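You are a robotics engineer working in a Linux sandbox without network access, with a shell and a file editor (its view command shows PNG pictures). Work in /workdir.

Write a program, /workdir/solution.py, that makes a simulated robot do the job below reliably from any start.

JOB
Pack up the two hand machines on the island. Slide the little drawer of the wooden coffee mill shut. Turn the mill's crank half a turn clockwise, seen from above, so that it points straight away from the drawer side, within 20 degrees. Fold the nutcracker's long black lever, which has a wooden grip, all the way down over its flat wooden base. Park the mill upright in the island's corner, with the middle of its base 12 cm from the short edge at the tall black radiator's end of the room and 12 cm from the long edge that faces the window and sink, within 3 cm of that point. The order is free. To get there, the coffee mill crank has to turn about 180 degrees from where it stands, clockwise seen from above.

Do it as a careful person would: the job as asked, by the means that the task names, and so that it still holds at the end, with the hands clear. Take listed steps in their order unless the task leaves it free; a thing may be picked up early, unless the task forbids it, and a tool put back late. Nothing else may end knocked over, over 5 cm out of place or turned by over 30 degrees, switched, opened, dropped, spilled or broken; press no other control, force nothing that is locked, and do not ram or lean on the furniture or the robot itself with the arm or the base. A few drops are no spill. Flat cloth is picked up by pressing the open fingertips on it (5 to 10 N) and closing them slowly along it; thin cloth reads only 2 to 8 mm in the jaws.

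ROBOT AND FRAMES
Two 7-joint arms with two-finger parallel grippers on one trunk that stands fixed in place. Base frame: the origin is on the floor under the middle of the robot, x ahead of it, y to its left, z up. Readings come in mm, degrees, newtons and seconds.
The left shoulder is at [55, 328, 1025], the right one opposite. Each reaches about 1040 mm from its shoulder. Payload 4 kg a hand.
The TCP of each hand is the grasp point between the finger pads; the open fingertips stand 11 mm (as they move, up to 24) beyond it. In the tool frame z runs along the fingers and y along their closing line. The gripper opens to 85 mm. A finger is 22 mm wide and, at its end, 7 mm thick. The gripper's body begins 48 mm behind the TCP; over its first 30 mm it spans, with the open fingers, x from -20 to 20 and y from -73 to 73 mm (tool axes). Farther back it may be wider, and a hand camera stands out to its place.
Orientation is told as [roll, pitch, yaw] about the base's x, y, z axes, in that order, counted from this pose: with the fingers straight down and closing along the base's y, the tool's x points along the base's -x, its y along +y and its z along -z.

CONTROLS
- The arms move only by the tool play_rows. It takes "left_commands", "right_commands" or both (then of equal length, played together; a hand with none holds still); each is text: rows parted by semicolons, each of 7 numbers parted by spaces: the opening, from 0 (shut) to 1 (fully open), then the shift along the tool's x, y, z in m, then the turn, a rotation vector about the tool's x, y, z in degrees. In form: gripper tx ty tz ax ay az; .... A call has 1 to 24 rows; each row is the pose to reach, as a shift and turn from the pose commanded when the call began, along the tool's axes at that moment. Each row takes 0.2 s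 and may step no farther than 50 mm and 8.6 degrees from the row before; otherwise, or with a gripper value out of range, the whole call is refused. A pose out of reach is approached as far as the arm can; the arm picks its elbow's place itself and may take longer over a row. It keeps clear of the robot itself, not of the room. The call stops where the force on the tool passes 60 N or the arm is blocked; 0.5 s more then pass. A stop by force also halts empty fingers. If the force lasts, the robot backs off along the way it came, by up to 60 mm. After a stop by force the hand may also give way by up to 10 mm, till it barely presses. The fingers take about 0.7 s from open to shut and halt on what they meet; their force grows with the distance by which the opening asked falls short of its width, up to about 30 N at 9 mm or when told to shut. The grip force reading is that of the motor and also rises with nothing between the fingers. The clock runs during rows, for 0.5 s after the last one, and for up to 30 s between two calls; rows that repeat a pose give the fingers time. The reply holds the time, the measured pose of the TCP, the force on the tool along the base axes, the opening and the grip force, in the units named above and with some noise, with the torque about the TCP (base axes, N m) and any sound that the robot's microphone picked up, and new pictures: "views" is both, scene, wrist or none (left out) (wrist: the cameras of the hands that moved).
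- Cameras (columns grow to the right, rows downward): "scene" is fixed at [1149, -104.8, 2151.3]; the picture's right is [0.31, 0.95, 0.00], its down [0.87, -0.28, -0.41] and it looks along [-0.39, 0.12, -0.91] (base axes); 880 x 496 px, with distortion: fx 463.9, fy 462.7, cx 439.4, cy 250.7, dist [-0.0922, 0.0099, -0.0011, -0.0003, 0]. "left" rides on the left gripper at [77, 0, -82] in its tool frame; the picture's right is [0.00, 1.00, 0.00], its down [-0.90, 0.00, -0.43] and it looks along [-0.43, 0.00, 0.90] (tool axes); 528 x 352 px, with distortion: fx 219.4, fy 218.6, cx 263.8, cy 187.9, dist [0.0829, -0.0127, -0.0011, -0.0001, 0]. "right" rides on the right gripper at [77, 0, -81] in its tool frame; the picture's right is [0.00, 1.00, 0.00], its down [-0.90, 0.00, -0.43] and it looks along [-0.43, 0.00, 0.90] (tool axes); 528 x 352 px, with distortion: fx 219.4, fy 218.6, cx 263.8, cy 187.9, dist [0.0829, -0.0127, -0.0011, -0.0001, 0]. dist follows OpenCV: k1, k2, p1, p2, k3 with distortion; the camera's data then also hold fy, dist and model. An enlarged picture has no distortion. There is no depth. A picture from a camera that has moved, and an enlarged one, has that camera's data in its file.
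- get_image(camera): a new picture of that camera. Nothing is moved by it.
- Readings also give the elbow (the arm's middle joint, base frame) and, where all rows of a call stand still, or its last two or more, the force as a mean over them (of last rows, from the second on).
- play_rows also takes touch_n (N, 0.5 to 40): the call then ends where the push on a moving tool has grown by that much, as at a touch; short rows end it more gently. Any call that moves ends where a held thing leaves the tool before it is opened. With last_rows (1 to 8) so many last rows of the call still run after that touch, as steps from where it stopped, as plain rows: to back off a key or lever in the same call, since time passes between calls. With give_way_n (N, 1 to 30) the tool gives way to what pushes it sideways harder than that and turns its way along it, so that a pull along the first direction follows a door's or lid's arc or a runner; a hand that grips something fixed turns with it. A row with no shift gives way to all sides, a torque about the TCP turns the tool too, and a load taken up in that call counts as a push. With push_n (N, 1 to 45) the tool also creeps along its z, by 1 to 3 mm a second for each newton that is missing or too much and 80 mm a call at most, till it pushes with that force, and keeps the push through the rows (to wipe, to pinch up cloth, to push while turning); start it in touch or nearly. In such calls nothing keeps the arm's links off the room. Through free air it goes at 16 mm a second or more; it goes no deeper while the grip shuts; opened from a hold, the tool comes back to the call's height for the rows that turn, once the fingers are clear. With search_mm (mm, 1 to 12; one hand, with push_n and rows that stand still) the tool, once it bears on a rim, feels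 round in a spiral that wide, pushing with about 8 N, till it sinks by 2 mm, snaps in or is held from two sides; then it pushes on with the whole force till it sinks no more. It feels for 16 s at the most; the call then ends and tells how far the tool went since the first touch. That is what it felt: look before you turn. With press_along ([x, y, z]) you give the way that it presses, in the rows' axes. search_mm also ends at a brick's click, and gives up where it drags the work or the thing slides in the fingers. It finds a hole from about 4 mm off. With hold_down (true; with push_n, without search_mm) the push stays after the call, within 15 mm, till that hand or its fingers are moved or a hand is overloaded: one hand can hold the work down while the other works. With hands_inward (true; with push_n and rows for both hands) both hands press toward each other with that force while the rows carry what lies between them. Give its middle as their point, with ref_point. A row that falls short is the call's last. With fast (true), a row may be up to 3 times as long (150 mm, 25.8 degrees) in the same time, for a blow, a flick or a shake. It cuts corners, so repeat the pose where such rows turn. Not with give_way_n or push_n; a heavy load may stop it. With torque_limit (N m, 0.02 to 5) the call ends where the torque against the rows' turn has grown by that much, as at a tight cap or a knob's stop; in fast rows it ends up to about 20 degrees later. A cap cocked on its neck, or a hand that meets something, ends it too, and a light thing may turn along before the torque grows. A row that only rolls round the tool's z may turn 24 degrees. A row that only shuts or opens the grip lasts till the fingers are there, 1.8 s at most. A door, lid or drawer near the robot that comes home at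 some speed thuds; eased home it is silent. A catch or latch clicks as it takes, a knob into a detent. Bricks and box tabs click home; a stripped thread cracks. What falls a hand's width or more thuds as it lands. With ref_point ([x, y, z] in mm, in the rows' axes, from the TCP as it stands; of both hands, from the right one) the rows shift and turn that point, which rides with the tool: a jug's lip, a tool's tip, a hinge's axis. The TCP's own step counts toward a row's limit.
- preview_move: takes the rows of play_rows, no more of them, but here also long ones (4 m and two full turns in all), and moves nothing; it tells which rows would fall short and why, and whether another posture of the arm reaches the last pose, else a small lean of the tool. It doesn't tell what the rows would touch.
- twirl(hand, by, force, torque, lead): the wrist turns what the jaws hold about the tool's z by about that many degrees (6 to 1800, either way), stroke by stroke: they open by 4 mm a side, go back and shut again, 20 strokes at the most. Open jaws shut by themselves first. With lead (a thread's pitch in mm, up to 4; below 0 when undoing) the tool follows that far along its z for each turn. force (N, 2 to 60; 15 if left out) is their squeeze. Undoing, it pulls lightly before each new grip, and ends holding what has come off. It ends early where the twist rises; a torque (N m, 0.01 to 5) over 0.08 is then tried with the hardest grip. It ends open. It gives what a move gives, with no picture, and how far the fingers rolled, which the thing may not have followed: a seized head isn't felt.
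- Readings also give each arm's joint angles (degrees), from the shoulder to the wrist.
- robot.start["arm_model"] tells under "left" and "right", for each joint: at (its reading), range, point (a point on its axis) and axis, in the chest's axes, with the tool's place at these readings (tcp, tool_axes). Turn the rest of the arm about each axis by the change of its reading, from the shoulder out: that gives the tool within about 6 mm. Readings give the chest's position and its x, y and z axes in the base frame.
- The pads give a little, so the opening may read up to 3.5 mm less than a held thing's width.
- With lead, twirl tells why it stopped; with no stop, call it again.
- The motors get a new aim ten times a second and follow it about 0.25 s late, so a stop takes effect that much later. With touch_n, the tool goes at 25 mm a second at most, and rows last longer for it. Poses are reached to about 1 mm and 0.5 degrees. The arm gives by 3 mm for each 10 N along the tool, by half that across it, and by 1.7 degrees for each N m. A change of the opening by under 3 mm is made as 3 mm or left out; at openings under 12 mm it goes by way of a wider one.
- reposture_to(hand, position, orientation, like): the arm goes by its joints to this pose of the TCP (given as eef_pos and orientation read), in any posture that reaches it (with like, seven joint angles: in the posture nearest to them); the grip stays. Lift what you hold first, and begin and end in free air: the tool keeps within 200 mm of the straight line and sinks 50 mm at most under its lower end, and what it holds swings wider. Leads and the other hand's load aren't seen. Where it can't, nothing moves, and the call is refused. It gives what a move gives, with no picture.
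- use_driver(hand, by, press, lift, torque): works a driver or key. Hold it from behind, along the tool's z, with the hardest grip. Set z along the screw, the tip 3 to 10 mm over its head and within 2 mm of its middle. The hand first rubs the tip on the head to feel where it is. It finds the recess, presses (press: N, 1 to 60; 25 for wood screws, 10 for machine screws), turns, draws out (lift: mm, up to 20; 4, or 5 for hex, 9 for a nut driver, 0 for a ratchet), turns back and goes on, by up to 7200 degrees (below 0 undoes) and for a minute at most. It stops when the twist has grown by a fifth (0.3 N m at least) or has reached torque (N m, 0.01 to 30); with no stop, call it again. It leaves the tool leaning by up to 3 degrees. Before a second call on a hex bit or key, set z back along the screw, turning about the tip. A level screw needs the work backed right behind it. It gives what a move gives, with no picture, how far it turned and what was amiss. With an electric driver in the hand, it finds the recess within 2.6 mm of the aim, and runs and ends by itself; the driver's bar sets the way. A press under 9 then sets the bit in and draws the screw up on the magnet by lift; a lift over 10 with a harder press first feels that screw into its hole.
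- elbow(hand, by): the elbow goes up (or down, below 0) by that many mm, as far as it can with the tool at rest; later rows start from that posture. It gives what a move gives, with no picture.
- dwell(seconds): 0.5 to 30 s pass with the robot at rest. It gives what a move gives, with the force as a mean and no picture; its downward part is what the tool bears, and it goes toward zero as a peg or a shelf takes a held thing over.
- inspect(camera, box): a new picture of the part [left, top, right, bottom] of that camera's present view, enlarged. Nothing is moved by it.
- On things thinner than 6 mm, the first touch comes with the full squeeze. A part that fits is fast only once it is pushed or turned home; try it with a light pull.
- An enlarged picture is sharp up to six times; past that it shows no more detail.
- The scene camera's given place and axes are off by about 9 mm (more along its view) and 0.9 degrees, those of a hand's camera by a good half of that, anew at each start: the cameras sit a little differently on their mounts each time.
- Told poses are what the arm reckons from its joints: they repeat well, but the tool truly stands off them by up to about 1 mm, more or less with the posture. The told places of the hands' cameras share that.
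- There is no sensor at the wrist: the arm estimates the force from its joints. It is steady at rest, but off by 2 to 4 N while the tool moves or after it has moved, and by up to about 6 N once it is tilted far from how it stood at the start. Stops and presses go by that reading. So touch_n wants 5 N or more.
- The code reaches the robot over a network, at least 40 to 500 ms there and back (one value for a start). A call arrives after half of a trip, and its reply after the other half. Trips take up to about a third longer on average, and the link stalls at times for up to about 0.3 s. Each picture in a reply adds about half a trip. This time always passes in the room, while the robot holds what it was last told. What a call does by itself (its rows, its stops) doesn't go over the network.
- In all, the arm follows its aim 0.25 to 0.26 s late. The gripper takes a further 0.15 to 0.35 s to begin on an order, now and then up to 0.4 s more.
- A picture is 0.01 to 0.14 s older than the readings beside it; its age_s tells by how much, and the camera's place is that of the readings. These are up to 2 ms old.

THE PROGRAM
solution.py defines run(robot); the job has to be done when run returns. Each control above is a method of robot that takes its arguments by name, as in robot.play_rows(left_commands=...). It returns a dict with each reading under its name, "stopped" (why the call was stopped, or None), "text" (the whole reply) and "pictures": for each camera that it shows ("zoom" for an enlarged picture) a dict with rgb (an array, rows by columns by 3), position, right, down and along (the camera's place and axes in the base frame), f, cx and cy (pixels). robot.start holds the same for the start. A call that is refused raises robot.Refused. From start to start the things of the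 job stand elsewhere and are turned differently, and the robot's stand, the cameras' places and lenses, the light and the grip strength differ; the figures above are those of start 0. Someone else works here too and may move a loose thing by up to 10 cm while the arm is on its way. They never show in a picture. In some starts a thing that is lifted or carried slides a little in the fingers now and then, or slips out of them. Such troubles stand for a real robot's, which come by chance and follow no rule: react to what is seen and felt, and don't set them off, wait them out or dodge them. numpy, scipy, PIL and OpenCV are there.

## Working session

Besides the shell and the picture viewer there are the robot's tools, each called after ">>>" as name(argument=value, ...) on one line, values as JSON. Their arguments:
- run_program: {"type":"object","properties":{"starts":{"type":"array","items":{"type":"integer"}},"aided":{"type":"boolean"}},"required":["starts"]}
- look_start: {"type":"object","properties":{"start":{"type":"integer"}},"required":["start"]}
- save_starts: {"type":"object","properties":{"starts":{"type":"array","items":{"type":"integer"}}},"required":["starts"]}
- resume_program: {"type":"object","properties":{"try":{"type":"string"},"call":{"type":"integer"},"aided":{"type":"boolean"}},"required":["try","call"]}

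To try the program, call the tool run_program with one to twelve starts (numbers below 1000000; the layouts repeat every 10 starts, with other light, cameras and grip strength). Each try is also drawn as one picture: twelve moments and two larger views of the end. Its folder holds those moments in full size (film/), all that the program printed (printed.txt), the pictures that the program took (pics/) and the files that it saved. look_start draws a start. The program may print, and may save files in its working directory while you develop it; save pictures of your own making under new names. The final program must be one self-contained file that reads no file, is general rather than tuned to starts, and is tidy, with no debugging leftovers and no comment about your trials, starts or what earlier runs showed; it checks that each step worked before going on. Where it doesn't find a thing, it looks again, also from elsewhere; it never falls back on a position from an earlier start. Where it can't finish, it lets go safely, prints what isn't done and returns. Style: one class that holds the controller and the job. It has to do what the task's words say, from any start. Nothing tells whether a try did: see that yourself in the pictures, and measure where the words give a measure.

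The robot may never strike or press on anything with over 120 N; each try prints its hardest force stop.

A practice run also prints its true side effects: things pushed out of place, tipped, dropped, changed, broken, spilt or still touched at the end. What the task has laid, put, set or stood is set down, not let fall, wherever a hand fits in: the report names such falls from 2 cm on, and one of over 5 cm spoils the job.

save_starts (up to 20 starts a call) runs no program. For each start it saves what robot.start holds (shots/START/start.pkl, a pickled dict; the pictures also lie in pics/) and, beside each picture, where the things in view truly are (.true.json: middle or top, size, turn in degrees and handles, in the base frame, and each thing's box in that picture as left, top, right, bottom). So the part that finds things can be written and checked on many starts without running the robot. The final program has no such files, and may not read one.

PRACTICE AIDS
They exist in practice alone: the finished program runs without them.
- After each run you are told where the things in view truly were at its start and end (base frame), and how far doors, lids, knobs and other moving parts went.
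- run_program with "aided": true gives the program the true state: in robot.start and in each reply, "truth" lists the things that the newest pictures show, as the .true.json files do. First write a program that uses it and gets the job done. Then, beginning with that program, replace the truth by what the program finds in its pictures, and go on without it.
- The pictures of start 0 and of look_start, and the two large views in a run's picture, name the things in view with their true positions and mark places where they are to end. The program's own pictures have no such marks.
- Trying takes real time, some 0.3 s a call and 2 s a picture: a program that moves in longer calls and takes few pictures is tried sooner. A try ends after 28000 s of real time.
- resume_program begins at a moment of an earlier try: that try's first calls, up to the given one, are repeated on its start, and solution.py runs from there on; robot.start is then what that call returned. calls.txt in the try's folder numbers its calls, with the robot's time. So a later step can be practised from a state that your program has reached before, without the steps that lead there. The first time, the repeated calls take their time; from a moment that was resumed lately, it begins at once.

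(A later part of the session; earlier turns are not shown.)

```bash
cd /workdir; cat dev/p1_head.py dev/p3_motion.py
```

```text
"""Packs up the coffee mill and the nutcracker on the kitchen island.

Solid models of the island and of both machines are matched to the pictures. One
Kalman filter holds their places together with the mounting errors of the cameras.
Every step is planned from that estimate, looked at again from close by, done with
a force guard, and then measured. Lengths are in mm, angles in degrees.
"""
from functools import cache
from itertools import islice, pairwise, product
from types import SimpleNamespace

import cv2
import numpy as np
from scipy.spatial import ConvexHull
from scipy.spatial.transform import Rotation

AHEAD, ACROSS, UP = np.eye(3)
SIDE = {'left': 1, 'right': -1}
TABLE, DARK, WOOD, BRIGHT = range(4)


def unit(v):
    return v / np.linalg.norm(v, axis=-1, keepdims=True)


def heading(angle):
    """Level unit vectors at these angles from the x axis."""
    a = np.radians(angle)
    return np.stack([np.cos(a), np.sin(a), np.zeros_like(a)], -1)


def turn(axis, angle):
    """Rotation matrices about unit axes; both arguments broadcast."""
    k = np.cross(np.eye(3), np.asarray(axis, float)[..., None, :])
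    a = np.radians(angle)[..., None, None]
    return np.eye(3) + np.sin(a) * k + (1 - np.cos(a)) * (k @ k)


def apply(matrix, vector):
    return (matrix @ vector[..., None])[..., 0]


def wrap(angle):
    return (angle + 180) % 360 - 180


def solid(link, shade, corners, **shape):
    planes = np.unique(ConvexHull(corners).equations.round(5), axis=0)
    return SimpleNamespace(link=link, shade=shade, corners=corners, planes=planes, **shape)


def box(link, shade, xs, ys, zs):
    corners = np.array([[x, y, z] for x in xs for y in ys for z in zs], float)
    return solid(link, shade, corners, axis=None, middle=corners.mean(0), half=np.ptp(corners, axis=0) / 2)


def lathe(link, shade, axis, origin, *profile, floor=np.inf):
    """A body of revolution, from (distance along the axis, radius) pairs; hollow above its floor."""
    count = 32 if max(r for _, r in profile) > 20 else 16
    ring = np.roll(heading(np.arange(count) * 360.0 / count), axis + 1, axis=1)
    corners = np.vstack([ring * r + np.eye(3)[axis] * h + origin for h, r in profile])
    return solid(link, shade, corners, axis=axis, middle=np.array(origin, float), profile=np.array(profile, float), floor=floor)


def distance(part, points):
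    """Signed distance from a part's surface to points in its link's frame."""
    local = points - part.middle
    if part.axis is None:
        beyond, cavity = np.abs(local) - part.half, -np.inf
    else:
        height, (heights, radii) = local[..., part.axis], part.profile.T
        side = np.linalg.norm(np.delete(local, part.axis, -1), axis=-1) - np.interp(height, heights, radii)
        beyond = np.stack([side, np.maximum(heights[0] - height, height - heights[-1])], -1)
        cavity = np.minimum(-side - 3, height - part.floor)
    return np.maximum(np.linalg.norm(np.maximum(beyond, 0), axis=-1) + np.minimum(beyond.max(-1), 0), cavity)


# Each thing stands on the origin of its frame. The mill's x points out of its drawer side,
# the nutcracker's along its base, the island's from the parking corner toward the hob.
BODY, CRANK, DRAWER, LEVER = 'body', 'crank', 'drawer', 'lever'
MODELS = {
    'mill': [
        box(BODY, DARK, (-64.5, 64.5), (-64.5, 64.5), (0, 14)),
        box(DRAWER, WOOD, (-30, 55), (-40.5, 40.5), (14, 54)),
        box(DRAWER, WOOD, (55, 61.5), (-41.5, 41.5), (14, 56)),
        lathe(DRAWER, DARK, 0, (0, 0, 36.5), (61.5, 5), (80, 5)),
        lathe(DRAWER, DARK, 0, (0, 0, 36.5), (80, 9), (82.5, 15), (87, 15), (90.5, 6)),
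        box(BODY, WOOD, (-54.7, 54.7), (-54.7, 54.7), (14, 87.5)),
        box(BODY, WOOD, (-59.5, 59.5), (-59.5, 59.5), (87.5, 95.5)),
        lathe(BODY, DARK, 2, (0, 0, 0), (95.5, 18), (108, 30), (125, 38), (146.5, 45.5), floor=128),
        box(CRANK, DARK, (-6, 85), (-6, 6), (167, 171)),
        lathe(CRANK, BRIGHT, 2, (0, 0, 0), (171, 3), (171.5, 3)),
        lathe(CRANK, WOOD, 2, (78, 0, 0), (171, 5), (192, 5)),
        lathe(CRANK, WOOD, 2, (78, 0, 0), (192, 14), (210.5, 12), (215, 5))],
    'nutcracker': [
        box(BODY, WOOD, (-17, 272.5), (-50, 50), (0, 17)),
        box(BODY, DARK, (15.5, 20.5), (-44, 44), (17, 21)),
        box(BODY, DARK, (77.5, 82.5), (-44, 44), (17, 21)),
        box(BODY, DARK, (15.5, 82.5), (-44, -39), (17, 21)),
        box(BODY, DARK, (15.5, 82.5), (39, 44), (17, 21)),
        box(BODY, DARK, (-10, 10), (-19, -9), (17, 73)),
        box(BODY, DARK, (-10, 10), (9, 19), (17, 73)),
        lathe(LEVER, DARK, 2, (48, 0, 0), (-17.5, 14), (-5, 14)),
        box(LEVER, DARK, (-8, 175), (-8.5, 8.5), (-5, 5)),
        lathe(LEVER, WOOD, 0, (0, 0, 0), (175, 11), (264, 11))],
    'island': [
        box(BODY, TABLE, (0, 2000), (-918, 0), (-25, 0)),
        box(BODY, DARK, (718, 1300), (-582, -55.5), (0, 6))]}
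MIDDLE = {'mill': (10, 0, 100), 'nutcracker': (120, 0, 70), 'island': (500, -460, 0)}
EXTENT = {'mill': 170, 'nutcracker': 240, 'island': 800}
OBSTACLES = dict(MODELS, island=[box(BODY, TABLE, (0, 2000), (-918, 0), (-900, 0)),
                                 box(BODY, DARK, (718, 2000), (-582, -55), (0, 60))])
ISLAND_HEIGHT = 910.0
PARKING_SPOT = np.array([119.0, -119.5, 0.0])
HUB = np.array([2.0, 0.0, 167.0])
DRAWER_KNOB = np.array([90.5, 0.0, 36.5])
LEVER_PIVOT = np.array([0.0, 0.0, 58.0])

# The estimate: each camera's shift and turn, the island's height, and for each thing x, y, yaw
# and its joints (crank clockwise from the drawer side, drawer opening; lever above level).
SLOTS = {'scene': slice(0, 6), 'left': slice(6, 12), 'right': slice(12, 18), 'top': 18,
         'mill': slice(19, 24), 'nutcracker': slice(24, 28), 'island': slice(28, 31)}
CRANK_AT, DRAWER_AT, LEVER_AT = 22, 23, 27
JOINTS = {'mill': {CRANK: (CRANK_AT, np.arange(-90, 270, 4.0)), DRAWER: (DRAWER_AT, np.arange(0, 71, 3.0))},
          'nutcracker': {LEVER: (LEVER_AT, np.arange(0, 76, 1.5))}}
UNSURE = 40.0

# The two handles: where they are gripped, which way they point, how thick they are, how far the
# hand may lean from their axis, and the setting that the job asks for.
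HANDLES = {
    CRANK: SimpleNamespace(thing='mill', index=CRANK_AT, place=np.array([78.0, 0.0, 202.0]), axis=UP,
                           width=27.0, lean=80, goal=180.0, leeway=9.0),
    LEVER: SimpleNamespace(thing='nutcracker', index=LEVER_AT, place=np.array([232.0, 0.0, 0.0]), axis=AHEAD,
                           width=23.5, lean=130, goal=0.0, leeway=2.0)}
HUB_WIDTH = 11.5

TOOL_AT_REST = np.diag([-1.0, 1.0, -1.0])
FINGERS_DOWN = np.diag([1.0, -1.0, -1.0])
FULL_OPENING = 85.0
FINGERTIP = np.array([11.0, 0.0, 25.0])
STAND_OFF = 75.0
SAFE_HEIGHT = 240.0
CARRY_HEIGHT = 13.0

    # ---------------------------------------------------------------- the arms' shape

    def set_up_arms(self):
        chest = np.array(self.reading['chest position'], float)
        self.shoulder = {}
        for hand, arm in self.reading['arm_model'].items():
            joints = np.array(arm['point'], float)
            self.shoulder[hand] = chest + [*joints[0, :2], joints[1, 2]]
            self.links = np.linalg.norm(np.diff([joints[1], joints[3], joints[5], arm['tcp']], axis=0), axis=1)
        self.post = chest + np.outer(np.arange(-150, 1000, 40), UP), np.full(29, 40.0)
        self.aim = {hand: self.pose(hand) for hand in SIDE}
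        self.opening = {hand: FULL_OPENING for hand in SIDE}
        self.rest = {hand: np.array([-25.0, -20.0, 0.0, 83.0, 0.0, 110.0, 0.0]) for hand in SIDE}

    def read(self, hand, name):
        return np.array(self.reading[f'{hand}_{name}'], float)

    def pose(self, hand):
        attitude = Rotation.from_euler('xyz', self.read(hand, 'orientation'), degrees=True)
        return self.read(hand, 'eef_pos'), attitude.as_matrix() @ TOOL_AT_REST

    def forward(self, hand, joints):
        """Elbow, TCP and tool axes for joint angles."""
        side = SIDE[hand]
        axes, places = np.eye(3), [self.shoulder[hand]]
        for number, angle in enumerate(np.moveaxis(joints * [-side, 1, side, 1, side, 1, side], -1, 0)):
            axes = axes @ turn(ACROSS if number % 2 else UP, angle)
            if number % 2:
                places.append(places[-1] + axes[..., 2] * self.links[number // 2])
        return places[1], places[3], axes * [-1, -1, 1]

    def inverse(self, hand, positions, axes):
        """Joint angles along paths of poses, with the elbow up and the wrist turning steadily."""
        upper, fore, last = self.links
        span = positions - last * axes[..., 2] - self.shoulder[hand]
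        bend = np.arccos(np.clip((np.sum(span ** 2, -1) - upper ** 2 - fore ** 2) / (2 * upper * fore), -1, 1))
        lean = (np.arctan2(np.hypot(span[..., 0], span[..., 1]), span[..., 2])
                - np.arctan2(fore * np.sin(bend), upper + fore * np.cos(bend)))
        swing, lean, bend = np.degrees([np.arctan2(span[..., 1], span[..., 0]), lean, bend])
        wrist = np.swapaxes(turn(UP, swing) @ turn(ACROSS, lean + bend), -1, -2) @ axes
        twist, nod, roll = np.degrees([np.arctan2(wrist[..., 1, 2], wrist[..., 0, 2]),
                                       np.arccos(np.clip(wrist[..., 2, 2], -1, 1)),
                                       np.arctan2(-wrist[..., 2, 1], wrist[..., 2, 0])])
        steady = np.unwrap(wrap(2 * twist) / 2, period=180)
        flipped = np.abs(wrap(steady - twist)) > 90
        roll = np.unwrap(wrap(roll + 180 * flipped), period=360)
        side = SIDE[hand]
        return np.stack([-side * swing, lean, 0 * lean, bend, side * steady, np.where(flipped, -nod, nod), side * roll], -1)

    @staticmethod
    def ease(joints):
        """For each pose of a path: 1 where the arm is at ease, below 0 where it cannot go."""
        room = np.minimum(joints - [-110, -32, -175, 17, -150, -112, -168], [110, 110, 175, 136, 150, 112, 168] - joints)
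        ease = np.min(np.minimum(room / [20, 15, 20, 25, 30, 15, 30], 1), -1)
        jump = np.abs(np.diff(joints, axis=-2, prepend=joints[..., :1, :])).max(-1)
        awkward = np.minimum(np.abs(joints[..., 5]) / 25, np.abs(joints[..., 1]) / 12)
        return np.minimum(np.minimum(ease, 0.4 + 0.6 * awkward), (40 - jump) / 20)

    @staticmethod
    def hand_balls(gap, with_camera=True):
        """Balls (x, y, z, radius) that fill the hand, in the tool frame."""
        rise = np.sqrt(57.15 ** 2 - (gap / 2 - 4.9) ** 2) - 43
        inner, outer, knuckle = (gap / 2 + 8, rise - 34), (gap / 2 + 25, rise - 40), (60, -63 - 0.28 * gap)
        rods = [(x, (gap / 2 + 3.5, rise + 7.5), (gap / 2 + 3.5, rise - 24), 4, 6) for x in (-7.5, 0, 7.5)]
        rods += [(x, (gap / 2 + 10, rise - 10), inner, 6, 3) for x in (-4, 4)]
        rods += [(x, inner, (13, -77), 8, 5) for x in (-12, 12)]
        rods += [(0, inner, outer, 11, 2)] + [(x, outer, knuckle, 9, 4) for x in (-5, 5)]
        balls = [(x, side * y, z, radius) for x, start, end, radius, count in rods
                 for y, z in np.linspace(start, end, count) for side in (-1, 1)]
        balls += [(0, y, -82, 22) for y in (-45, -22, 0, 22, 45)] + [(0, 0, -112, 42)]
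        if with_camera:
            balls += [(0, 0, z, 47) for z in (-150, -190, -230, -270, -310)]
            balls += [(80, y, -97, 30) for y in (-12, 12)] + [(55, 0, -130, 30)]
        return np.array(balls, float)

    def hang(self, axes, gap):
        """How far the hand's lowest point lies below the TCP."""
        balls = self.hand_balls(gap)
        return np.max(balls[:, 3] - axes[..., 2, :] @ balls[:, :3].T, -1)

    def body(self, hand, elbow, position, axes, gap, with_camera=True):
        """Centres and radii of balls that fill an arm and its hand, for any number of poses."""
        balls = self.hand_balls(gap, with_camera)
        wrist = position - self.links[2] * axes[..., 2]
        upper, fore = np.linspace(0, 1, 8)[:, None], np.linspace(0, 1, 7)[1:-1, None]
        centres = [position[..., None, :] + balls[:, :3] @ np.swapaxes(axes, -1, -2),
                   self.shoulder[hand] * (1 - upper) + elbow[..., None, :] * upper,
                   elbow[..., None, :] * (1 - fore) + wrist[..., None, :] * fore]
        return np.concatenate(centres, -2), np.append(balls[:, 3], np.full(13, 58.0))

    def body_now(self, hand, with_camera=True):
        gap = np.clip(self.read(hand, 'finger_gap'), 0, FULL_OPENING)
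        return self.body(hand, self.read(hand, 'elbow'), *self.pose(hand), gap, with_camera)

    def gaps(self, points, state, spare=()):
        """Distance of points from the island and the machines, less the spared things and links."""
        nearest = np.full(points.shape[:-1], 150.0)
        for thing in self.known.difference(spare):
            links = self.frames(thing, state)
            near = np.linalg.norm(points - self.point(thing, MIDDLE[thing], state=state), axis=-1) < EXTENT[thing] + 200
            local = {link: (points[near] - origin) @ axes for link, (axes, origin) in links.items()}
            nearest[near] = np.min([distance(part, local[part.link]) for part in OBSTACLES[thing] if part.link not in spare], 0)\
                .clip(None, nearest[near])
        return nearest

    def clearance(self, hand, joints, gap, state, spare=()):
        """For each posture, how much room the arm has; the other arm is taken to be at rest."""
        centres, radii = self.body(hand, *self.forward(hand, joints), gap)
        room = np.min(self.gaps(centres, state, spare) - radii, -1)
        other, = set(SIDE) - {hand}
        for others, sizes in (self.body(other, *self.forward(other, self.rest[other]), FULL_OPENING), self.post):
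            apart = np.linalg.norm(centres[..., radii > 20, None, :] - others[sizes > 20], axis=-1)
            room = np.minimum(room, np.min(apart - radii[radii > 20, None] - sizes[sizes > 20], (-1, -2)) - 30)
        return room

    # ---------------------------------------------------------------- moving

    def call(self, control, **arguments):
        reply = getattr(self.robot, control)(**arguments)
        self.reading = {**self.reading, **reply}
        return reply

    def settle(self, hand):
        """Lets a free hand come to rest; later rows count from where it then stands."""
        self.call('dwell', seconds=0.5)
        self.aim[hand] = self.pose(hand)

    def rows(self, hand, poses):
        position, axes = self.aim[hand]
        rows = [[self.opening[hand] / FULL_OPENING, *(place - position) @ axes / 1000,
                 *Rotation.from_matrix(axes.T @ attitude).as_rotvec(degrees=True)] for place, attitude in poses]
        return {f'{hand}_commands': '; '.join(' '.join(f'{value:.5f}' for value in row) for row in rows)}

    def follow(self, hand, positions, axes, step=25.0, guard=None):
        """Moves through poses, step mm to a row at most; tells whether it got to the last."""
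        poses = [self.aim[hand]]
        for position, attitude in zip(positions, np.broadcast_to(axes, (len(positions), 3, 3))):
            origin, start = poses[-1]
            twist = Rotation.from_matrix(start.T @ attitude).as_rotvec()
            count = int(max(np.linalg.norm(position - origin) / step, np.degrees(np.linalg.norm(twist)) / 4)) + 1
            poses += [(origin + share * (position - origin), start @ Rotation.from_rotvec(share * twist).as_matrix())
                      for share in np.arange(1, count + 1) / count]
        for first in range(1, len(poses), 24):
            chunk = poses[first:first + 24]
            reply = self.call('play_rows', **self.rows(hand, chunk), **({'touch_n': guard} if guard else {}))
            if reply['stopped'] or 'out of reach' in reply['text']:
                self.call('dwell', seconds=0.5)
                self.aim[hand] = self.pose(hand)
                return False
            self.aim[hand] = chunk[-1]
        return True

    def reachable(self, hand, positions, axes):
        """Asks the robot whether its rows would get through these poses."""
        picks = np.unique(np.linspace(0, len(positions) - 1, 24).round().astype(int))
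        reply = self.robot.preview_move(**self.rows(hand, zip(positions[picks], axes[picks])))
        return not reply.get(f'{hand} hand would fall short')

    def grip(self, hand, opening):
        """Sets the fingers and gives the width that they reach."""
        self.opening[hand] = opening
        self.call('play_rows', **self.rows(hand, [self.aim[hand]] * 3))
        return float(self.read(hand, 'finger_gap'))

    def way_is_free(self, hand, start, goal):
        """Whether turning the joints evenly keeps the hand clear and above the mill's height."""
        joints = np.linspace(start, goal, int(np.abs(goal - start).max() / 4) + 2)
        _, positions, axes = self.forward(hand, joints)
        room = self.clearance(hand, joints, FULL_OPENING, self.state)
        height = positions[:, 2] - self.hang(axes, FULL_OPENING) - self.state[SLOTS['top']]
        return room.min() > min(40, room[0] - 3, room[-1] - 3) and height.min() > min(SAFE_HEIGHT, height[0], height[-1]) - 12

    def route(self, hand, start, goal):
        """Postures that lead safely from one to another, by way of high ones if need be."""
        def high(joints, lift):
            position = self.forward(hand, joints)[1] - self.shoulder[hand]
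            swing = np.clip(-SIDE[hand] * np.degrees(np.arctan2(position[1], position[0])), -100, 30)
            return np.array([swing, -15, 0, 72 - lift, 0, 105, joints[6]])

        for lift in (0, 15):
            for stops in ([], [high(goal, lift)], [high(start, lift)], [high(start, lift), high(goal, lift)]):
                if all(self.way_is_free(hand, a, b) for a, b in pairwise([start, *stops, goal])):
                    return [*stops, goal]
        return None

    def travel(self, hand, goal):
        """Takes an empty hand to a posture, by its joints."""
        start = self.read(hand, 'joint angles')
        stops = self.route(hand, start, goal)
        for begin, end in pairwise([start, *(stops or [])]):
            for joints in np.linspace(begin, end, int(np.abs(end - begin)[:6].max() / 50) + 2)[1:]:
                _, position, axes = self.forward(hand, joints)
                orientation = Rotation.from_matrix(axes @ TOOL_AT_REST).as_euler('xyz', degrees=True)
                try:
                    reply = self.call('reposture_to', hand=hand, position=position.tolist(),
                                      orientation=orientation.tolist(), like=joints.tolist())
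                except self.robot.Refused:
                    continue
                if reply['stopped']:
                    self.settle(hand)
                    return False
        self.settle(hand)
        return np.linalg.norm(self.aim[hand][0] - self.forward(hand, goal)[1]) < 15

    def park(self, hand):
        """Puts an arm to rest at its side, where it is out of the way and out of the pictures."""
        if np.linalg.norm(self.pose(hand)[0] - self.forward(hand, self.rest[hand])[1]) < 15:
            return
        for _ in range(3):
            position, axes = self.aim[hand]
            rise = self.state[SLOTS['top']] + SAFE_HEIGHT + self.hang(axes, FULL_OPENING) - position[2]
            if rise < 10 and self.travel(hand, self.rest[hand]):
                return
            self.follow(hand, [self.aim[hand][0] + (max(rise, 0) + 60) * UP], self.aim[hand][1], guard=20)
```

```bash
cd /workdir; cat dev/p4_job.py; cat dev/hook.py
```

```text
    # ---------------------------------------------------------------- looking

    def photograph(self, camera, thing=None):
        """A new picture; the scene camera enlarges the thing's surroundings."""
        if thing is None or camera != 'scene':
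            return self.call('get_image', camera=camera)['pictures'][camera]
        whole = self.robot.start['pictures']['scene']
        middle = self.point(thing, MIDDLE[thing])
        column, row, _ = self.pixels(whole, middle)
        size = np.array(whole['rgb'].shape[1::-1])
        half = np.minimum(size / size[1] * (EXTENT[thing] + 40) * whole['f'] / np.linalg.norm(middle - whole['position']), size / 2)
        centre = np.clip([column, row], half, size - half)
        return self.call('inspect', camera='scene', box=[int(v) for v in (*(centre - half), *(centre + half))])['pictures']['zoom']

    def in_sight(self, thing, camera):
        """Whether the robot leaves the scene camera a fair view of a thing."""
        whole = self.robot.start['pictures'][camera]
        points = np.vstack([self.point(thing, part.corners.mean(0), part.link) for part in MODELS[thing]])
        return np.mean(self.behind_robot(camera, whole['position'], unit(points - whole['position']))) < 0.6

    def measure(self, thing, camera):
        """Measures a thing with one camera, searching round about if it is not where it was."""
        picture = self.photograph(camera, thing)
        fit = self.match(thing, camera, picture, self.state, 0)
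        if not fit or fit.share < 0.75:
            other = self.match(thing, camera, picture, self.state, 130, all_round=True)
            if other and other.merit > (fit.merit + 10 if fit else 15):
                fit = other
        if fit:
            self.absorb(thing, fit)
        return bool(fit)

    def look(self, thing, hand=None, thorough=True):
        """Measures a thing with a hand's camera and the scene camera; tells whether either saw it."""
        seen = hand is not None and self.measure(thing, hand)
        if (thorough or not seen) and self.in_sight(thing, 'scene'):
            seen = self.measure(thing, 'scene') or seen
        return seen

    def viewpoints(self, middle):
        """Postures from which a hand looks at a point, best first; each is rolled well away from the last."""
        tilts, swings, rolls = np.array(list(product((0, 15, 30, 45, 60), range(0, 360, 30), range(0, 360, 30)))).T
        axes = turn(heading(swings), tilts) @ turn(UP, rolls) @ FINGERS_DOWN
        positions = middle - 200 * axes[..., 2]
        positions[:, 2] = np.maximum(positions[:, 2], self.state[SLOTS['top']] + SAFE_HEIGHT + 15 + self.hang(axes, FULL_OPENING))
        for hand in sorted(SIDE, key=lambda hand: np.linalg.norm(middle - self.shoulder[hand])):
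            joints = self.inverse(hand, positions[:, None], axes[:, None])
            fit = np.flatnonzero(self.ease(joints)[:, 0] > 0.4)
            fit = fit[self.clearance(hand, joints[fit, 0], FULL_OPENING, self.state) > 50]
            last = None
            for _ in range(3 if len(fit) else 0):
                now = self.read(hand, 'joint angles')
                cost = tilts[fit] / 30 + np.abs(joints[fit, 0] - now)[:, :6].max(1) / 40 + np.abs(joints[fit, 0, 6] - now[6]) / 400
                if last is not None:
                    cost += 2 * (axes[fit, :, 0] @ axes[last, :, 0])
                last = fit[np.argmin(cost)]
                yield hand, joints[last, 0]

    def visit(self, hand, joints):
        """Takes one hand to a posture, with its fingers open and the other arm at rest."""
        self.park(*set(SIDE) - {hand})
        if self.opening[hand] < FULL_OPENING:
            self.grip(hand, FULL_OPENING)
        return self.travel(hand, joints)

    def recognise(self, camera, picture, things):
        """Searches a whole picture for each of these things; gives those that it does not show."""
        missing = []
        for thing in things:
            if thing == 'island':
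                fit = self.find_island(camera, picture)
            else:
                fit = 'island' in self.known and self.spot_anywhere(thing, camera, picture)
            if fit:
                self.absorb(thing, fit)
            else:
                missing.append(thing)
        return missing

    def find(self, things):
        """Looks for things all over again: with the arms out of the way, then from above with a hand."""
        for hand in SIDE:
            self.park(hand)
        things = self.recognise('scene', self.photograph('scene'), things)
        for spot in product((550, 800), (0, -300, 300)):
            if not things:
                break
            for hand, joints in islice(self.viewpoints(np.array([*spot, self.state[SLOTS['top']] + 200])), 1):
                if self.visit(hand, joints):
                    things = self.recognise(hand, self.photograph(hand), things)
        if things:
            raise Stuck('cannot find the ' + ' or the '.join(things))

    def survey(self):
        """Finds everything, then views the mill from two sides, which brings out the cameras' errors."""
        missing = self.recognise('scene', self.robot.start['pictures']['scene'], ['island', 'mill', 'nutcracker'])
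        for hand in SIDE:
            self.park(hand)
        missing += [thing for thing in ('mill', 'nutcracker') if thing not in missing and not self.look(thing)]
        if missing:
            self.find(missing)
        views = (self.visit(hand, joints) and self.measure('mill', hand)
                 for hand, joints in self.viewpoints(self.point('mill', MIDDLE['mill'])))
        for _ in islice(filter(None, views), 2):
            self.look('mill')

    # ---------------------------------------------------------------- planning

    def way_to(self, hand, position, axes, opening, state):
        """Positions from a safe height, by a stand-off along the fingers, to a pose."""
        stand_off = position - STAND_OFF * axes[:, 2]
        inward = unit((self.shoulder[hand] - position) * [1, 1, 0])
        lowest = state[SLOTS['top']] + SAFE_HEIGHT + self.hang(axes, FULL_OPENING)
        for back, pull in ((100, 0), (50, 0), (70, 70), (20, 60), (20, 130), (20, 200)):
            entry = stand_off - back * axes[:, 2] + pull * inward
            entry[2] = max(entry[2], lowest)
            way = np.vstack([np.linspace(entry, stand_off, 7), np.linspace(stand_off, position, 5)[1:]])
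            joints = self.inverse(hand, way, axes)
            if (self.ease(joints).min() > 0 and self.clearance(hand, joints[:1], FULL_OPENING, state)[0] > 25
                    and self.clearance(hand, joints, opening, state).min() > 6):
                return way
        return None

    def vet(self, name, hand, thing, opening, width, draft, state):
        """Makes a plan of a drafted motion, if the arm can get to it, through it and away."""
        positions, axes, after = draft(state)
        moved = name[0] if name[0] in (CRANK, DRAWER, LEVER) else thing
        joints = self.inverse(hand, positions, axes)
        if name in self.failed or self.clearance(hand, joints, width, state, [moved]).min() < 6:
            return None
        way_in = self.way_to(hand, positions[0], axes[0], opening, state)
        way_out = None if way_in is None else self.way_to(hand, positions[-1], axes[-1], opening, after)
        if way_out is None:
            return None
        padding = [(len(way_in), len(way_out)), (0, 0), (0, 0)]
        joints = self.inverse(hand, np.vstack([way_in, positions, way_out[::-1]]), np.pad(axes, padding, 'edge'))
        if self.ease(joints).min() <= 0:
            return None
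        return SimpleNamespace(name=name, hand=hand, thing=thing, opening=opening, width=width, positions=positions,
                               axes=axes, after=after, entry=way_in[0], stand_off=way_in[6], posture=joints[0],
                               again=lambda: self.vet(name, hand, thing, opening, width, draft, self.state))

    def ease_along(self, hand, positions, axes, gap):
        """Like ease, for paths of poses, and below 0 too where the hand would graze the island's top."""
        above = positions[..., 2] - self.hang(axes, gap) - self.state[SLOTS['top']]
        return np.minimum(self.ease(self.inverse(hand, positions, axes)), (above - 8) / 15)

    def plan_stroke(self, link, goal, state):
        """A stroke of the crank or the lever toward a setting; the hand turns with the handle."""
        handle = HANDLES[link]
        spins, leans = np.array(list(product(range(0, 360, 15), range(-handle.lean, handle.lean + 1, 10)))).T
        end_on = np.column_stack([np.cross(ACROSS, -handle.axis), ACROSS, -handle.axis])
        grasps = turn(handle.axis, spins) @ turn(ACROSS, leans) @ end_on

        def sweep(state, end, grasp):
            start = state[handle.index]
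            settings = np.linspace(start, end, int(abs(end - start) / (6 if link == CRANK else 4)) + 2)
            frames = [self.frames(handle.thing, self.altered(state, handle.index, s))[link] for s in settings]
            positions = np.array([origin + axes @ handle.place for axes, origin in frames])
            return positions, np.array([axes for axes, _ in frames]) @ grasp, self.altered(state, handle.index, end)

        options, way = [], goal - state[handle.index]
        positions, axes, _ = sweep(state, goal, grasps[:, None])
        steps = len(positions) - 1
        for hand in SIDE:
            ease = np.minimum.accumulate(self.ease_along(hand, positions, axes, handle.width), 1)
            for count in {steps, *range(steps - 3, 2, -3)}:
                worth = (3 * count / steps + (count == steps) + 1.5 * ease[:, count]
                         - 0.3 * np.abs(np.sin(np.radians(spins))) - 0.5 * axes[:, 0, 2, 2] - 0.5 * axes[:, count, 2, 2])
                options += [(worth[k], hand, k, count) for k in np.flatnonzero(ease[:, count] > 0.1)]
        for _, hand, k, count in sorted(options, reverse=True)[:400]:
            end = goal - way * (1 - count / steps)
            plan = self.vet((link, hand, k), hand, handle.thing, handle.width + 26, handle.width,
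                            lambda state, end=end, k=k: sweep(state, end, grasps[k]), state)
            if plan:
                return plan
        return None

    def plan_push(self, state):
        """A push of the shut fingertips on the drawer's knob, a little past home, and back."""
        swings, sideways, outward, flips = np.array(list(product(
            (0, -20, 20), range(-60, 61, 15), (0, 8, 17, 30, 45, 60, 70), (1, -1)))).T
        attitudes = turn(UP, swings) @ turn(AHEAD, sideways) @ turn(ACROSS, outward) @ turn(UP, 90 - 90 * flips) @ FINGERS_DOWN
        tips = FINGERTIP * np.column_stack([-flips, flips, np.ones_like(flips)])
        places = DRAWER_KNOB - apply(attitudes, tips) + 6 * unit(attitudes[..., 2] * [0, 1, 1])

        def sweep(state, place, attitude):
            axes, origin = self.frames('mill', state)[BODY]
            openings = np.append(np.linspace(state[DRAWER_AT] + 20, -6, 5), 20)
            positions = origin + (place + np.outer(openings, AHEAD)) @ axes.T
            return positions, axes @ attitude + np.zeros((6, 1, 1)), self.altered(state, DRAWER_AT, 0)

        positions, axes, _ = sweep(state, places[:, None], attitudes[:, None])
        habit = np.abs(swings) / 50 + np.abs(sideways) / 70 + np.abs(outward - 17) / 90
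        options = [(ease - habit[k], hand, k) for hand in SIDE
                   for k, ease in enumerate(self.ease_along(hand, positions, axes, 0).min(1)) if ease > 0.1]
        for _, hand, k in sorted(options, reverse=True)[:200]:
            plan = self.vet((DRAWER, hand, k), hand, 'mill', 0, 0,
                            lambda state, k=k: sweep(state, places[k], attitudes[k]), state)
            if plan:
                return plan
        return None

    def hub_pose(self, places, crank_yaws, lean, flip):
        """The hand's pose astride the crank's hub, leaning away from the knob."""
        grasp = turn(ACROSS, -lean) @ turn(UP, flip) @ FINGERS_DOWN
        place = HUB - np.sin(np.radians(lean)) * (8 * grasp[:, 2] + 4 * UP)
        axes = turn(UP, crank_yaws)
        return places + axes @ place, axes @ grasp

    def mill_track(self, state, via, spot, yaw):
        """Places and yaws of the mill, straight to a via point and on from there while it turns."""
        start, before = self.point('mill', (0, 0, 0), state=state), state[SLOTS['mill']][2]
        via, change = start + via, yaw - before
        first = np.linspace(start, via, int(np.linalg.norm(via - start) / 25) + 1)
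        second = np.linspace(via, spot, int(max(np.linalg.norm(spot - via) / 25, abs(change) / 7)) + 2)
        return np.vstack([first, second]), before + np.append(np.zeros(len(first)), np.linspace(0, change, len(second)))

    def track_is_free(self, state, places, yaws):
        """Whether the mill stays over the island and off the nutcracker and the hob."""
        edge = np.linspace(-65, 65, 7)
        rim = [(a, b, 10) for a in edge for b in edge if 65 in (abs(a), abs(b))]
        rim += [(x, y, 25) for x in np.linspace(62, 62 + state[DRAWER_AT], 3) for y in (-42, -15, 15, 42)]
        rim += [(92 + state[DRAWER_AT], y, 25) for y in (-12, 12)]
        rim += [(*(92 * heading(-state[CRANK_AT]))[:2], 200)]
        points = places[:, None] + np.array(rim) @ np.swapaxes(turn(UP, yaws), -1, -2)
        axes, origin = self.frames('island', state)[BODY]
        room = np.minimum(self.gaps(points, state, ['mill', 'island']), distance(OBSTACLES['island'][1], (points - origin) @ axes)).min(1)
        wanted = np.minimum(30, room[0] - 1.5 + np.linalg.norm(places - places[0], axis=1) / 8)
        inland = self.inland(places)
        return np.all(room > wanted) and inland.min() > min(90, inland[0] - 2)

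    def plan_carry(self, state, spots, suits):
        """A way to carry the mill by its hub to one of the spots, turned so that the outcome suits."""
        start, (yaw, crank) = self.point('mill', (0, 0, 0), state=state), state[SLOTS['mill']][2:4]
        yaws = yaw + np.arange(-180, 181, 15.0)
        options = []
        for hand, lean, flip in product(SIDE, (0, 12, 25, 40, 52, 64, 76), (0, 180)):
            positions, axes = self.hub_pose(start[None], np.array([yaw - crank]), lean, flip)
            first = self.ease_along(hand, positions, axes, HUB_WIDTH)[0]
            for number, spot in enumerate(spots if first > 0.1 else []):
                positions, axes = self.hub_pose(spot, yaws[:, None] - crank, lean, flip)
                ease = np.minimum(self.ease_along(hand, positions, axes, HUB_WIDTH)[:, 0], first)
                worth = ease - lean / 70 - np.abs(yaws - yaw) / 400 - number / 8
                options += [(worth[k], hand, lean, flip, number, yaws[k]) for k in np.flatnonzero(ease > 0.1)]

        def outcome(state, number, yaw):
            return self.altered(state, slice(SLOTS['mill'].start, CRANK_AT), (*spots[number][:2], yaw))
< truncated lines 250-269 >
...      plan = self.vet(('carry', hand, lean, flip), hand, 'mill', 38, HUB_WIDTH,
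                                lambda state, way=(via, number, yaw, lean, flip): sweep(state, *way), state)
                if plan:
                    if suitable(number, yaw):
                        return plan
                    break
        return None

    def left_to_do(self, state):
        off = np.linalg.norm(self.point('mill', (0, 0, 0), state=state) - self.point('island', PARKING_SPOT))
        left = [link for link, handle in HANDLES.items() if abs(state[handle.index] - handle.goal) > handle.leeway]
        return left + [DRAWER] * (state[DRAWER_AT] > 2.5).item() + ['carry'] * (off > 14).item()

    def plan_chores(self, state, strokes=3):
        """Plans that turn the crank and shut the drawer where the mill stands, or None."""
        plans = []
        while CRANK in self.left_to_do(state):
            plan = len(plans) < strokes and self.plan_stroke(CRANK, HANDLES[CRANK].goal + 3, state)
            if not plan:
                return None
            plans, state = plans + [plan], plan.after
        if DRAWER in self.left_to_do(state):
            plans.append(self.plan_push(state))
        return plans if all(plans) else None

    def staging_spots(self, state):
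        """Free places on the island that are handy for an arm, nearest to the mill's way first."""
        start, goal = self.point('mill', (0, 0, 0), state=state), self.point('island', PARKING_SPOT)
        spots = self.point('island', [(u, v, 0) for u in range(120, 620, 80) for v in range(-120, -820, -85)])
        spots = np.vstack([start, spots[self.gaps(spots + 10 * UP, state, ['mill', 'island']) > 150]])
        reach = np.min([np.linalg.norm((spots - shoulder)[:, :2], axis=1) for shoulder in self.shoulder.values()], 0)
        cost = np.linalg.norm(spots - start, axis=1) + np.linalg.norm(spots - goal, axis=1) + 4 * np.abs(reach - 450).clip(70)
        return spots[np.argsort(cost)[:5]]

    def plan_mill(self, state):
        """The next step with the mill. Crank and drawer are seen to where the arms reach them well."""
        goal = self.point('island', [PARKING_SPOT])

        def workable(state):
            return self.plan_chores(state) is not None

        def can_finish(state):
            chores = self.plan_chores(state)
            return chores is not None and self.plan_carry(chores[-1].after if chores else state, goal, workable) is not None

        def carry(state):
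            return (self.plan_carry(state, goal, lambda state: self.plan_chores(state, 1) is not None)
                    or self.plan_carry(state, self.staging_spots(state), can_finish))

        chores = self.plan_chores(state)
        if 'carry' not in self.left_to_do(state) and chores is not None:
            return chores[0] if chores else None
        plan = self.plan_carry(state, goal, lambda state: self.plan_chores(state, 1) is not None)
        if not plan and chores and can_finish(state):
            plan = chores[0]
        plan = plan or self.plan_carry(state, goal, workable) or self.plan_carry(state, self.staging_spots(state), can_finish)
        now = state[CRANK_AT]
        detours = sorted(range(-75, 256, 15), key=lambda angle: abs(angle - now) + 4 * max(now - angle, angle - 180, 0))
        for angle in detours:
            if not plan and abs(angle - now) > 10 and carry(self.altered(state, CRANK_AT, angle)):
                plan = self.plan_stroke(CRANK, angle + np.sign(angle - now) * 10, state)
        return plan or (chores[0] if chores else None)

    def next_plan(self):
        left = self.left_to_do(self.state)
        plan = self.plan_stroke(LEVER, HANDLES[LEVER].goal, self.state) if LEVER in left else None
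        return plan or (self.plan_mill(self.state) if set(left) - {LEVER} else None)

    # ---------------------------------------------------------------- doing

    def close_in(self, plan):
        """Brings the hand to a plan's first pose, looking on the way; gives the plan as last corrected."""
        hand = plan.hand
        if not self.visit(hand, plan.posture):
            self.failed.add(plan.name)
            return None
        if not self.look(plan.thing, hand):
            self.find([plan.thing])
            return None
        newer = plan.again()
        if not newer or np.linalg.norm(newer.positions[0] - plan.positions[0]) > 30:
            return None
        plan = newer
        self.grip(hand, plan.opening)
        if not self.reachable(hand, np.vstack([plan.entry, plan.stand_off, plan.positions]), plan.axes[[0, 0, *range(len(plan.axes))]]):
            self.failed.add(plan.name)
            return None
        if not self.follow(hand, [plan.entry, plan.stand_off], plan.axes[0], guard=10):
            return None
        self.settle(hand)
        self.look(plan.thing, hand, thorough=False)
        newer = plan.again()
        if not newer or np.linalg.norm(newer.positions[0] - plan.positions[0]) > 12:
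            return None
        if not self.follow(hand, [newer.stand_off, newer.positions[0]], newer.axes[0], guard=8):
            self.failed.add(plan.name)
            return None
        return newer

    def take_hold(self, plan):
        held = abs(self.grip(plan.hand, 0) - plan.width) < 4.5
        if not held:
            self.failed.add(plan.name)
        return held

    def progress(self, plan):
        """Which of a plan's poses the hand is nearest to."""
        position, axes = self.pose(plan.hand)
        return int(np.argmin(np.linalg.norm(plan.positions - position, axis=1) + 50 * np.linalg.norm(plan.axes - axes, axis=(1, 2))))

    def swing(self, plan):
        """Turns the crank or the lever by its handle; the lever is eased onto its stop."""
        hand, link = plan.hand, plan.name[0]
        index = HANDLES[link].index
        if not self.take_hold(plan):
            return
        settings = np.linspace(self.state[index], plan.after[index], len(plan.positions))
        landing = link == LEVER and settings[-1] < 1
        count = len(settings) - landing
        arrived = self.follow(hand, plan.positions[:count], plan.axes[:count], guard=14)
        if arrived and landing:
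            axes, pivot = self.frames('nutcracker', self.state)[LEVER]
            beyond = turn(axes[:, 1], 3.0)
            self.follow(hand, [plan.positions[-1], pivot + beyond @ (plan.positions[-1] - pivot)],
                        [plan.axes[-1], beyond @ plan.axes[-1]], step=2.0, guard=9)
        self.state[index] = settings[self.progress(plan)]
        self.loosen(plan.thing, [3, 3, 1.5, 5, 0.5] if link == CRANK else [4, 4, 1.5, 1.5])

    def push(self, plan):
        """Slides the drawer in and eases it home."""
        hand, home = plan.hand, plan.positions[-2]
        if self.follow(hand, [home + 18 * unit(plan.positions[0] - home)], plan.axes[0], guard=15):
            self.follow(hand, [home], plan.axes[0], step=1.5, guard=15)
        outward = unit(plan.positions[0] - home)
        self.state[DRAWER_AT] = np.clip((self.pose(hand)[0] - home) @ outward - 6, 0, self.state[DRAWER_AT])
        self.loosen('mill', [3, 3, 1.5, 1, 3])
        self.follow(hand, [self.aim[hand][0] + 26 * outward], plan.axes[0])

    def carry(self, plan):
        """Lifts the mill just clear of the top, carries it as far as it stays in the fingers, and sets it down."""
        hand = plan.hand
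        if not self.take_hold(plan):
            return
        height, load = self.pose(hand)[0][2], self.read(hand, 'wrist_force')[2]
        lift = (CARRY_HEIGHT + 5) * UP
        self.follow(hand, [plan.positions[0] + lift], plan.axes[0], step=4.0)
        self.call('dwell', seconds=0.5)
        if self.read(hand, 'finger_gap') > HUB_WIDTH - 5 and load - self.read(hand, 'wrist_force')[2] > 8:
            lift[2] += np.clip(height + CARRY_HEIGHT - self.pose(hand)[0][2], -4, 6)
            self.follow(hand, plan.positions + lift, plan.axes, guard=9)
        else:
            self.failed.add(plan.name)
        position, axes = self.aim[hand]
        if self.read(hand, 'finger_gap') > HUB_WIDTH - 5:
            self.follow(hand, [np.array([*position[:2], plan.positions[0][2] - 1])], axes, step=2.0, guard=20)
        position, axes = self.pose(hand)
        change = Rotation.from_matrix(axes @ plan.axes[0].T).as_rotvec(degrees=True)[2]
        place = position + turn(UP, change) @ (self.point('mill', (0, 0, 0)) - plan.positions[0])
        self.state[SLOTS['mill']][:3] = *place[:2], self.state[SLOTS['mill']][2] + change
        self.loosen('mill', [4, 4, 3, 3, 0.5])

    def withdraw(self, hand, opening):
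        """Lets go, and backs the hand out along its fingers and up to a safe height."""
        if opening != self.opening[hand]:
            self.grip(hand, opening)
        self.settle(hand)
        position, axes = self.aim[hand]
        lowest = self.state[SLOTS['top']] + SAFE_HEIGHT + self.hang(axes, FULL_OPENING)
        if position[2] < lowest - 5 or self.clearance(hand, self.inverse(hand, position[None], axes), FULL_OPENING, self.state)[0] < 20:
            way = self.way_to(hand, position, axes, opening, self.state)
            stand_off = position - STAND_OFF * axes[:, 2]
            entry = np.array([*stand_off[:2], max(stand_off[2], lowest)]) if way is None else way[0]
            self.follow(hand, [stand_off], axes, guard=15)
            self.follow(hand, [entry], axes)
        self.grip(hand, FULL_OPENING)
        self.settle(hand)

    def perform(self, plan):
        """Does one planned step and measures what came of it."""
        ready = self.close_in(plan)
        if ready:
            {CRANK: self.swing, LEVER: self.swing, DRAWER: self.push, 'carry': self.carry}[plan.name[0]](ready)
        self.withdraw(plan.hand, plan.opening if self.opening[plan.hand] < FULL_OPENING else FULL_OPENING)
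        if ready and not self.look(plan.thing, plan.hand):
            self.find([plan.thing])

    def step_back_and_check(self):
        """Clears the hands away and measures both machines once more."""
        for hand in SIDE:
            self.park(hand)
        lost = [thing for thing in ('mill', 'nutcracker') if not self.look(thing)]
        if lost:
            self.find(lost)

    def work(self):
        self.survey()
        for _ in range(30):
            plan = self.next_plan()
            if not plan:
                self.step_back_and_check()
                self.failed.clear()
                plan = self.next_plan()
            if not plan:
                break
            self.perform(plan)

    def run(self):
        try:
            self.work()
        except (Stuck, self.robot.Refused) as trouble:
            print('Stopped:', trouble)
        for hand in SIDE:
            self.park(hand)
        names = {LEVER: 'fold the lever', CRANK: 'turn the crank', DRAWER: 'shut the drawer', 'carry': 'park the mill'}
        left = self.left_to_do(self.state) if len(self.known) == len(MODELS) else names
        print('Not done: ' + ', '.join(names[step] for step in left) if left else 'Both machines are packed up.')


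def run(robot):
    PackUp(robot).run()


# ======== dev hook
import pickle, time, traceback
np.set_printoptions(precision=1,suppress=True,linewidth=200)
def truth_state(T,s):
    T={x['name']:x for x in T}; s=s.copy(); s[19:]=np.nan
    m=T.get('coffee mill')
    if m: s[19:22]=*m['centre'][:2],m['yaw']-90
    if 'coffee mill crank' in T: s[22]=T['coffee mill crank']['now']-90
    if 'coffee mill drawer' in T: s[23]=T['coffee mill drawer']['now']
    l=T.get('nutcracker lever')
    if l: s[24:28]=*l['pivot'][:2],np.degrees(np.arctan2(l['axis'][1],l['axis'][0]))+90,l['now']
    i=T.get('island far end')
    if i: s[28:31]=*(np.array(i['top'])+turn(UP,i['yaw']-90)@[-356.8,459.1,0])[:2],i['yaw']-90
    return s
class Dev(PackUp):
    def __init__(s,robot):
        s.f=open('log.txt','w'); s.shots=[]; s.T=np.full(31,np.nan); s.brief=[]; s.tilt=0; super().__init__(robot); s.note(robot.start); s.T0=s.T.copy()
    def note(s,r):
        if r.get('truth'):
            t=truth_state(r['truth'],s.state); s.T=np.where(np.isnan(t),s.T,t)
            for x in r['truth']:
                if x['name']=='coffee mill': s.tilt=max(s.tilt,x['tilt']); s.mz=(x['tilt'],x['foot_top_z'][0])
    def log(s,*a): print('%.0f'%s.reading['time_s'],*a,file=s.f,flush=True)
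    def err(s,th):
        d=s.state-s.T; d[[21,22,26,30]]=wrap(d[[21,22,26,30]]); return d[SLOTS[th]]
    def call(s,c,**k):
        try: r=super().call(c,**k)
        except s.robot.Refused as e: s.log('REFUSED',c,str(e)[:300]); s.brief.append('REF'); raise
        before=s.T.copy(); s.note(r)
        if c in('play_rows','reposture_to'):
            h=k.get('hand') or ('left' if 'left_commands' in k else 'right')
            s.log('  ',c[:4],h[0],s.read(h,'eef_pos'),'F',s.read(h,'wrist_force'),'g',s.read(h,'finger_gap'),'q',s.read(h,'joint angles').round().astype(int),'T',s.T[19:28],getattr(s,'mz',''),r['stopped'] or '',r.get('heard') or '',[l for l in r['text'].split('\n') if 'reach' in l] or '')
            if r['stopped']: s.brief.append('!')
            if r.get('heard'): s.brief.append(str(r['heard']))
        return r
    def reachable(s,h,p,a):
        ok=super().reachable(h,p,a)
        if not ok:
            k=np.unique(np.linspace(0,len(p)-1,24).round().astype(int)); s.log('PREVIEW',s.robot.preview_move(**s.rows(h,zip(p[k],a[k])))['text'][:600]); s.brief.append('PREV')
        return ok
    def measure(s,th,cam):
        s.fits=[]; ok=super().measure(th,cam); s.log(' measure',th,cam,ok,s.fits,'err',s.err(th),'sd',np.sqrt(np.diag(s.covariance))[SLOTS[th]]); return ok
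    def match(s,th,cam,pic,st,reach,all_round=False):
        if reach==0: s.shots.append((th,cam,pic,st.copy(),s.covariance.copy(),{k:v for k,v in s.reading.items() if k not in('pictures','text')},s.T.copy()))
        f=super().match(th,cam,pic,st,reach,all_round); getattr(s,'fits',[]).append(f and '%.2f/%d'%(f.share,f.count)); return f
    def find(s,th): s.log('FIND',th); s.brief.append('FIND'); super().find(th)
    def perform(s,p):
        s.log('PLAN',p.name,p.after[19:28],'from',s.state[19:28],'posture',p.posture); s.brief.append(p.name[0][:2]+p.hand[0].upper()); super().perform(p)
    def close_in(s,p):
        r=super().close_in(p); s.log('close_in',bool(r),'err',s.err(p.thing))
        s.brief.append('(%.0f)'%np.linalg.norm(s.err(p.thing)[:2]) if r else 'x'); return r
def run(robot):
    J=Dev(robot); t=time.process_time()
    try: J.run()
    except Exception: traceback.print_exc(file=J.f); print(traceback.format_exc()[-700:])
    T=J.T; goal=np.array([*T[28:30],0])+turn(UP,T[30])@[117,-119,0]
    print(' '.join(J.brief)); print('off %.0f crank %.0f drawer %.1f lever %.1f nut moved %.0f tilt %d cpu %.0f'%(np.linalg.norm(T[19:21]-goal[:2]),T[22],T[23],T[27],np.linalg.norm(T[24:26]-J.T0[24:26]),J.tilt,time.process_time()-t))
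    pickle.dump(J.shots,open('shots.pkl','wb'))
```

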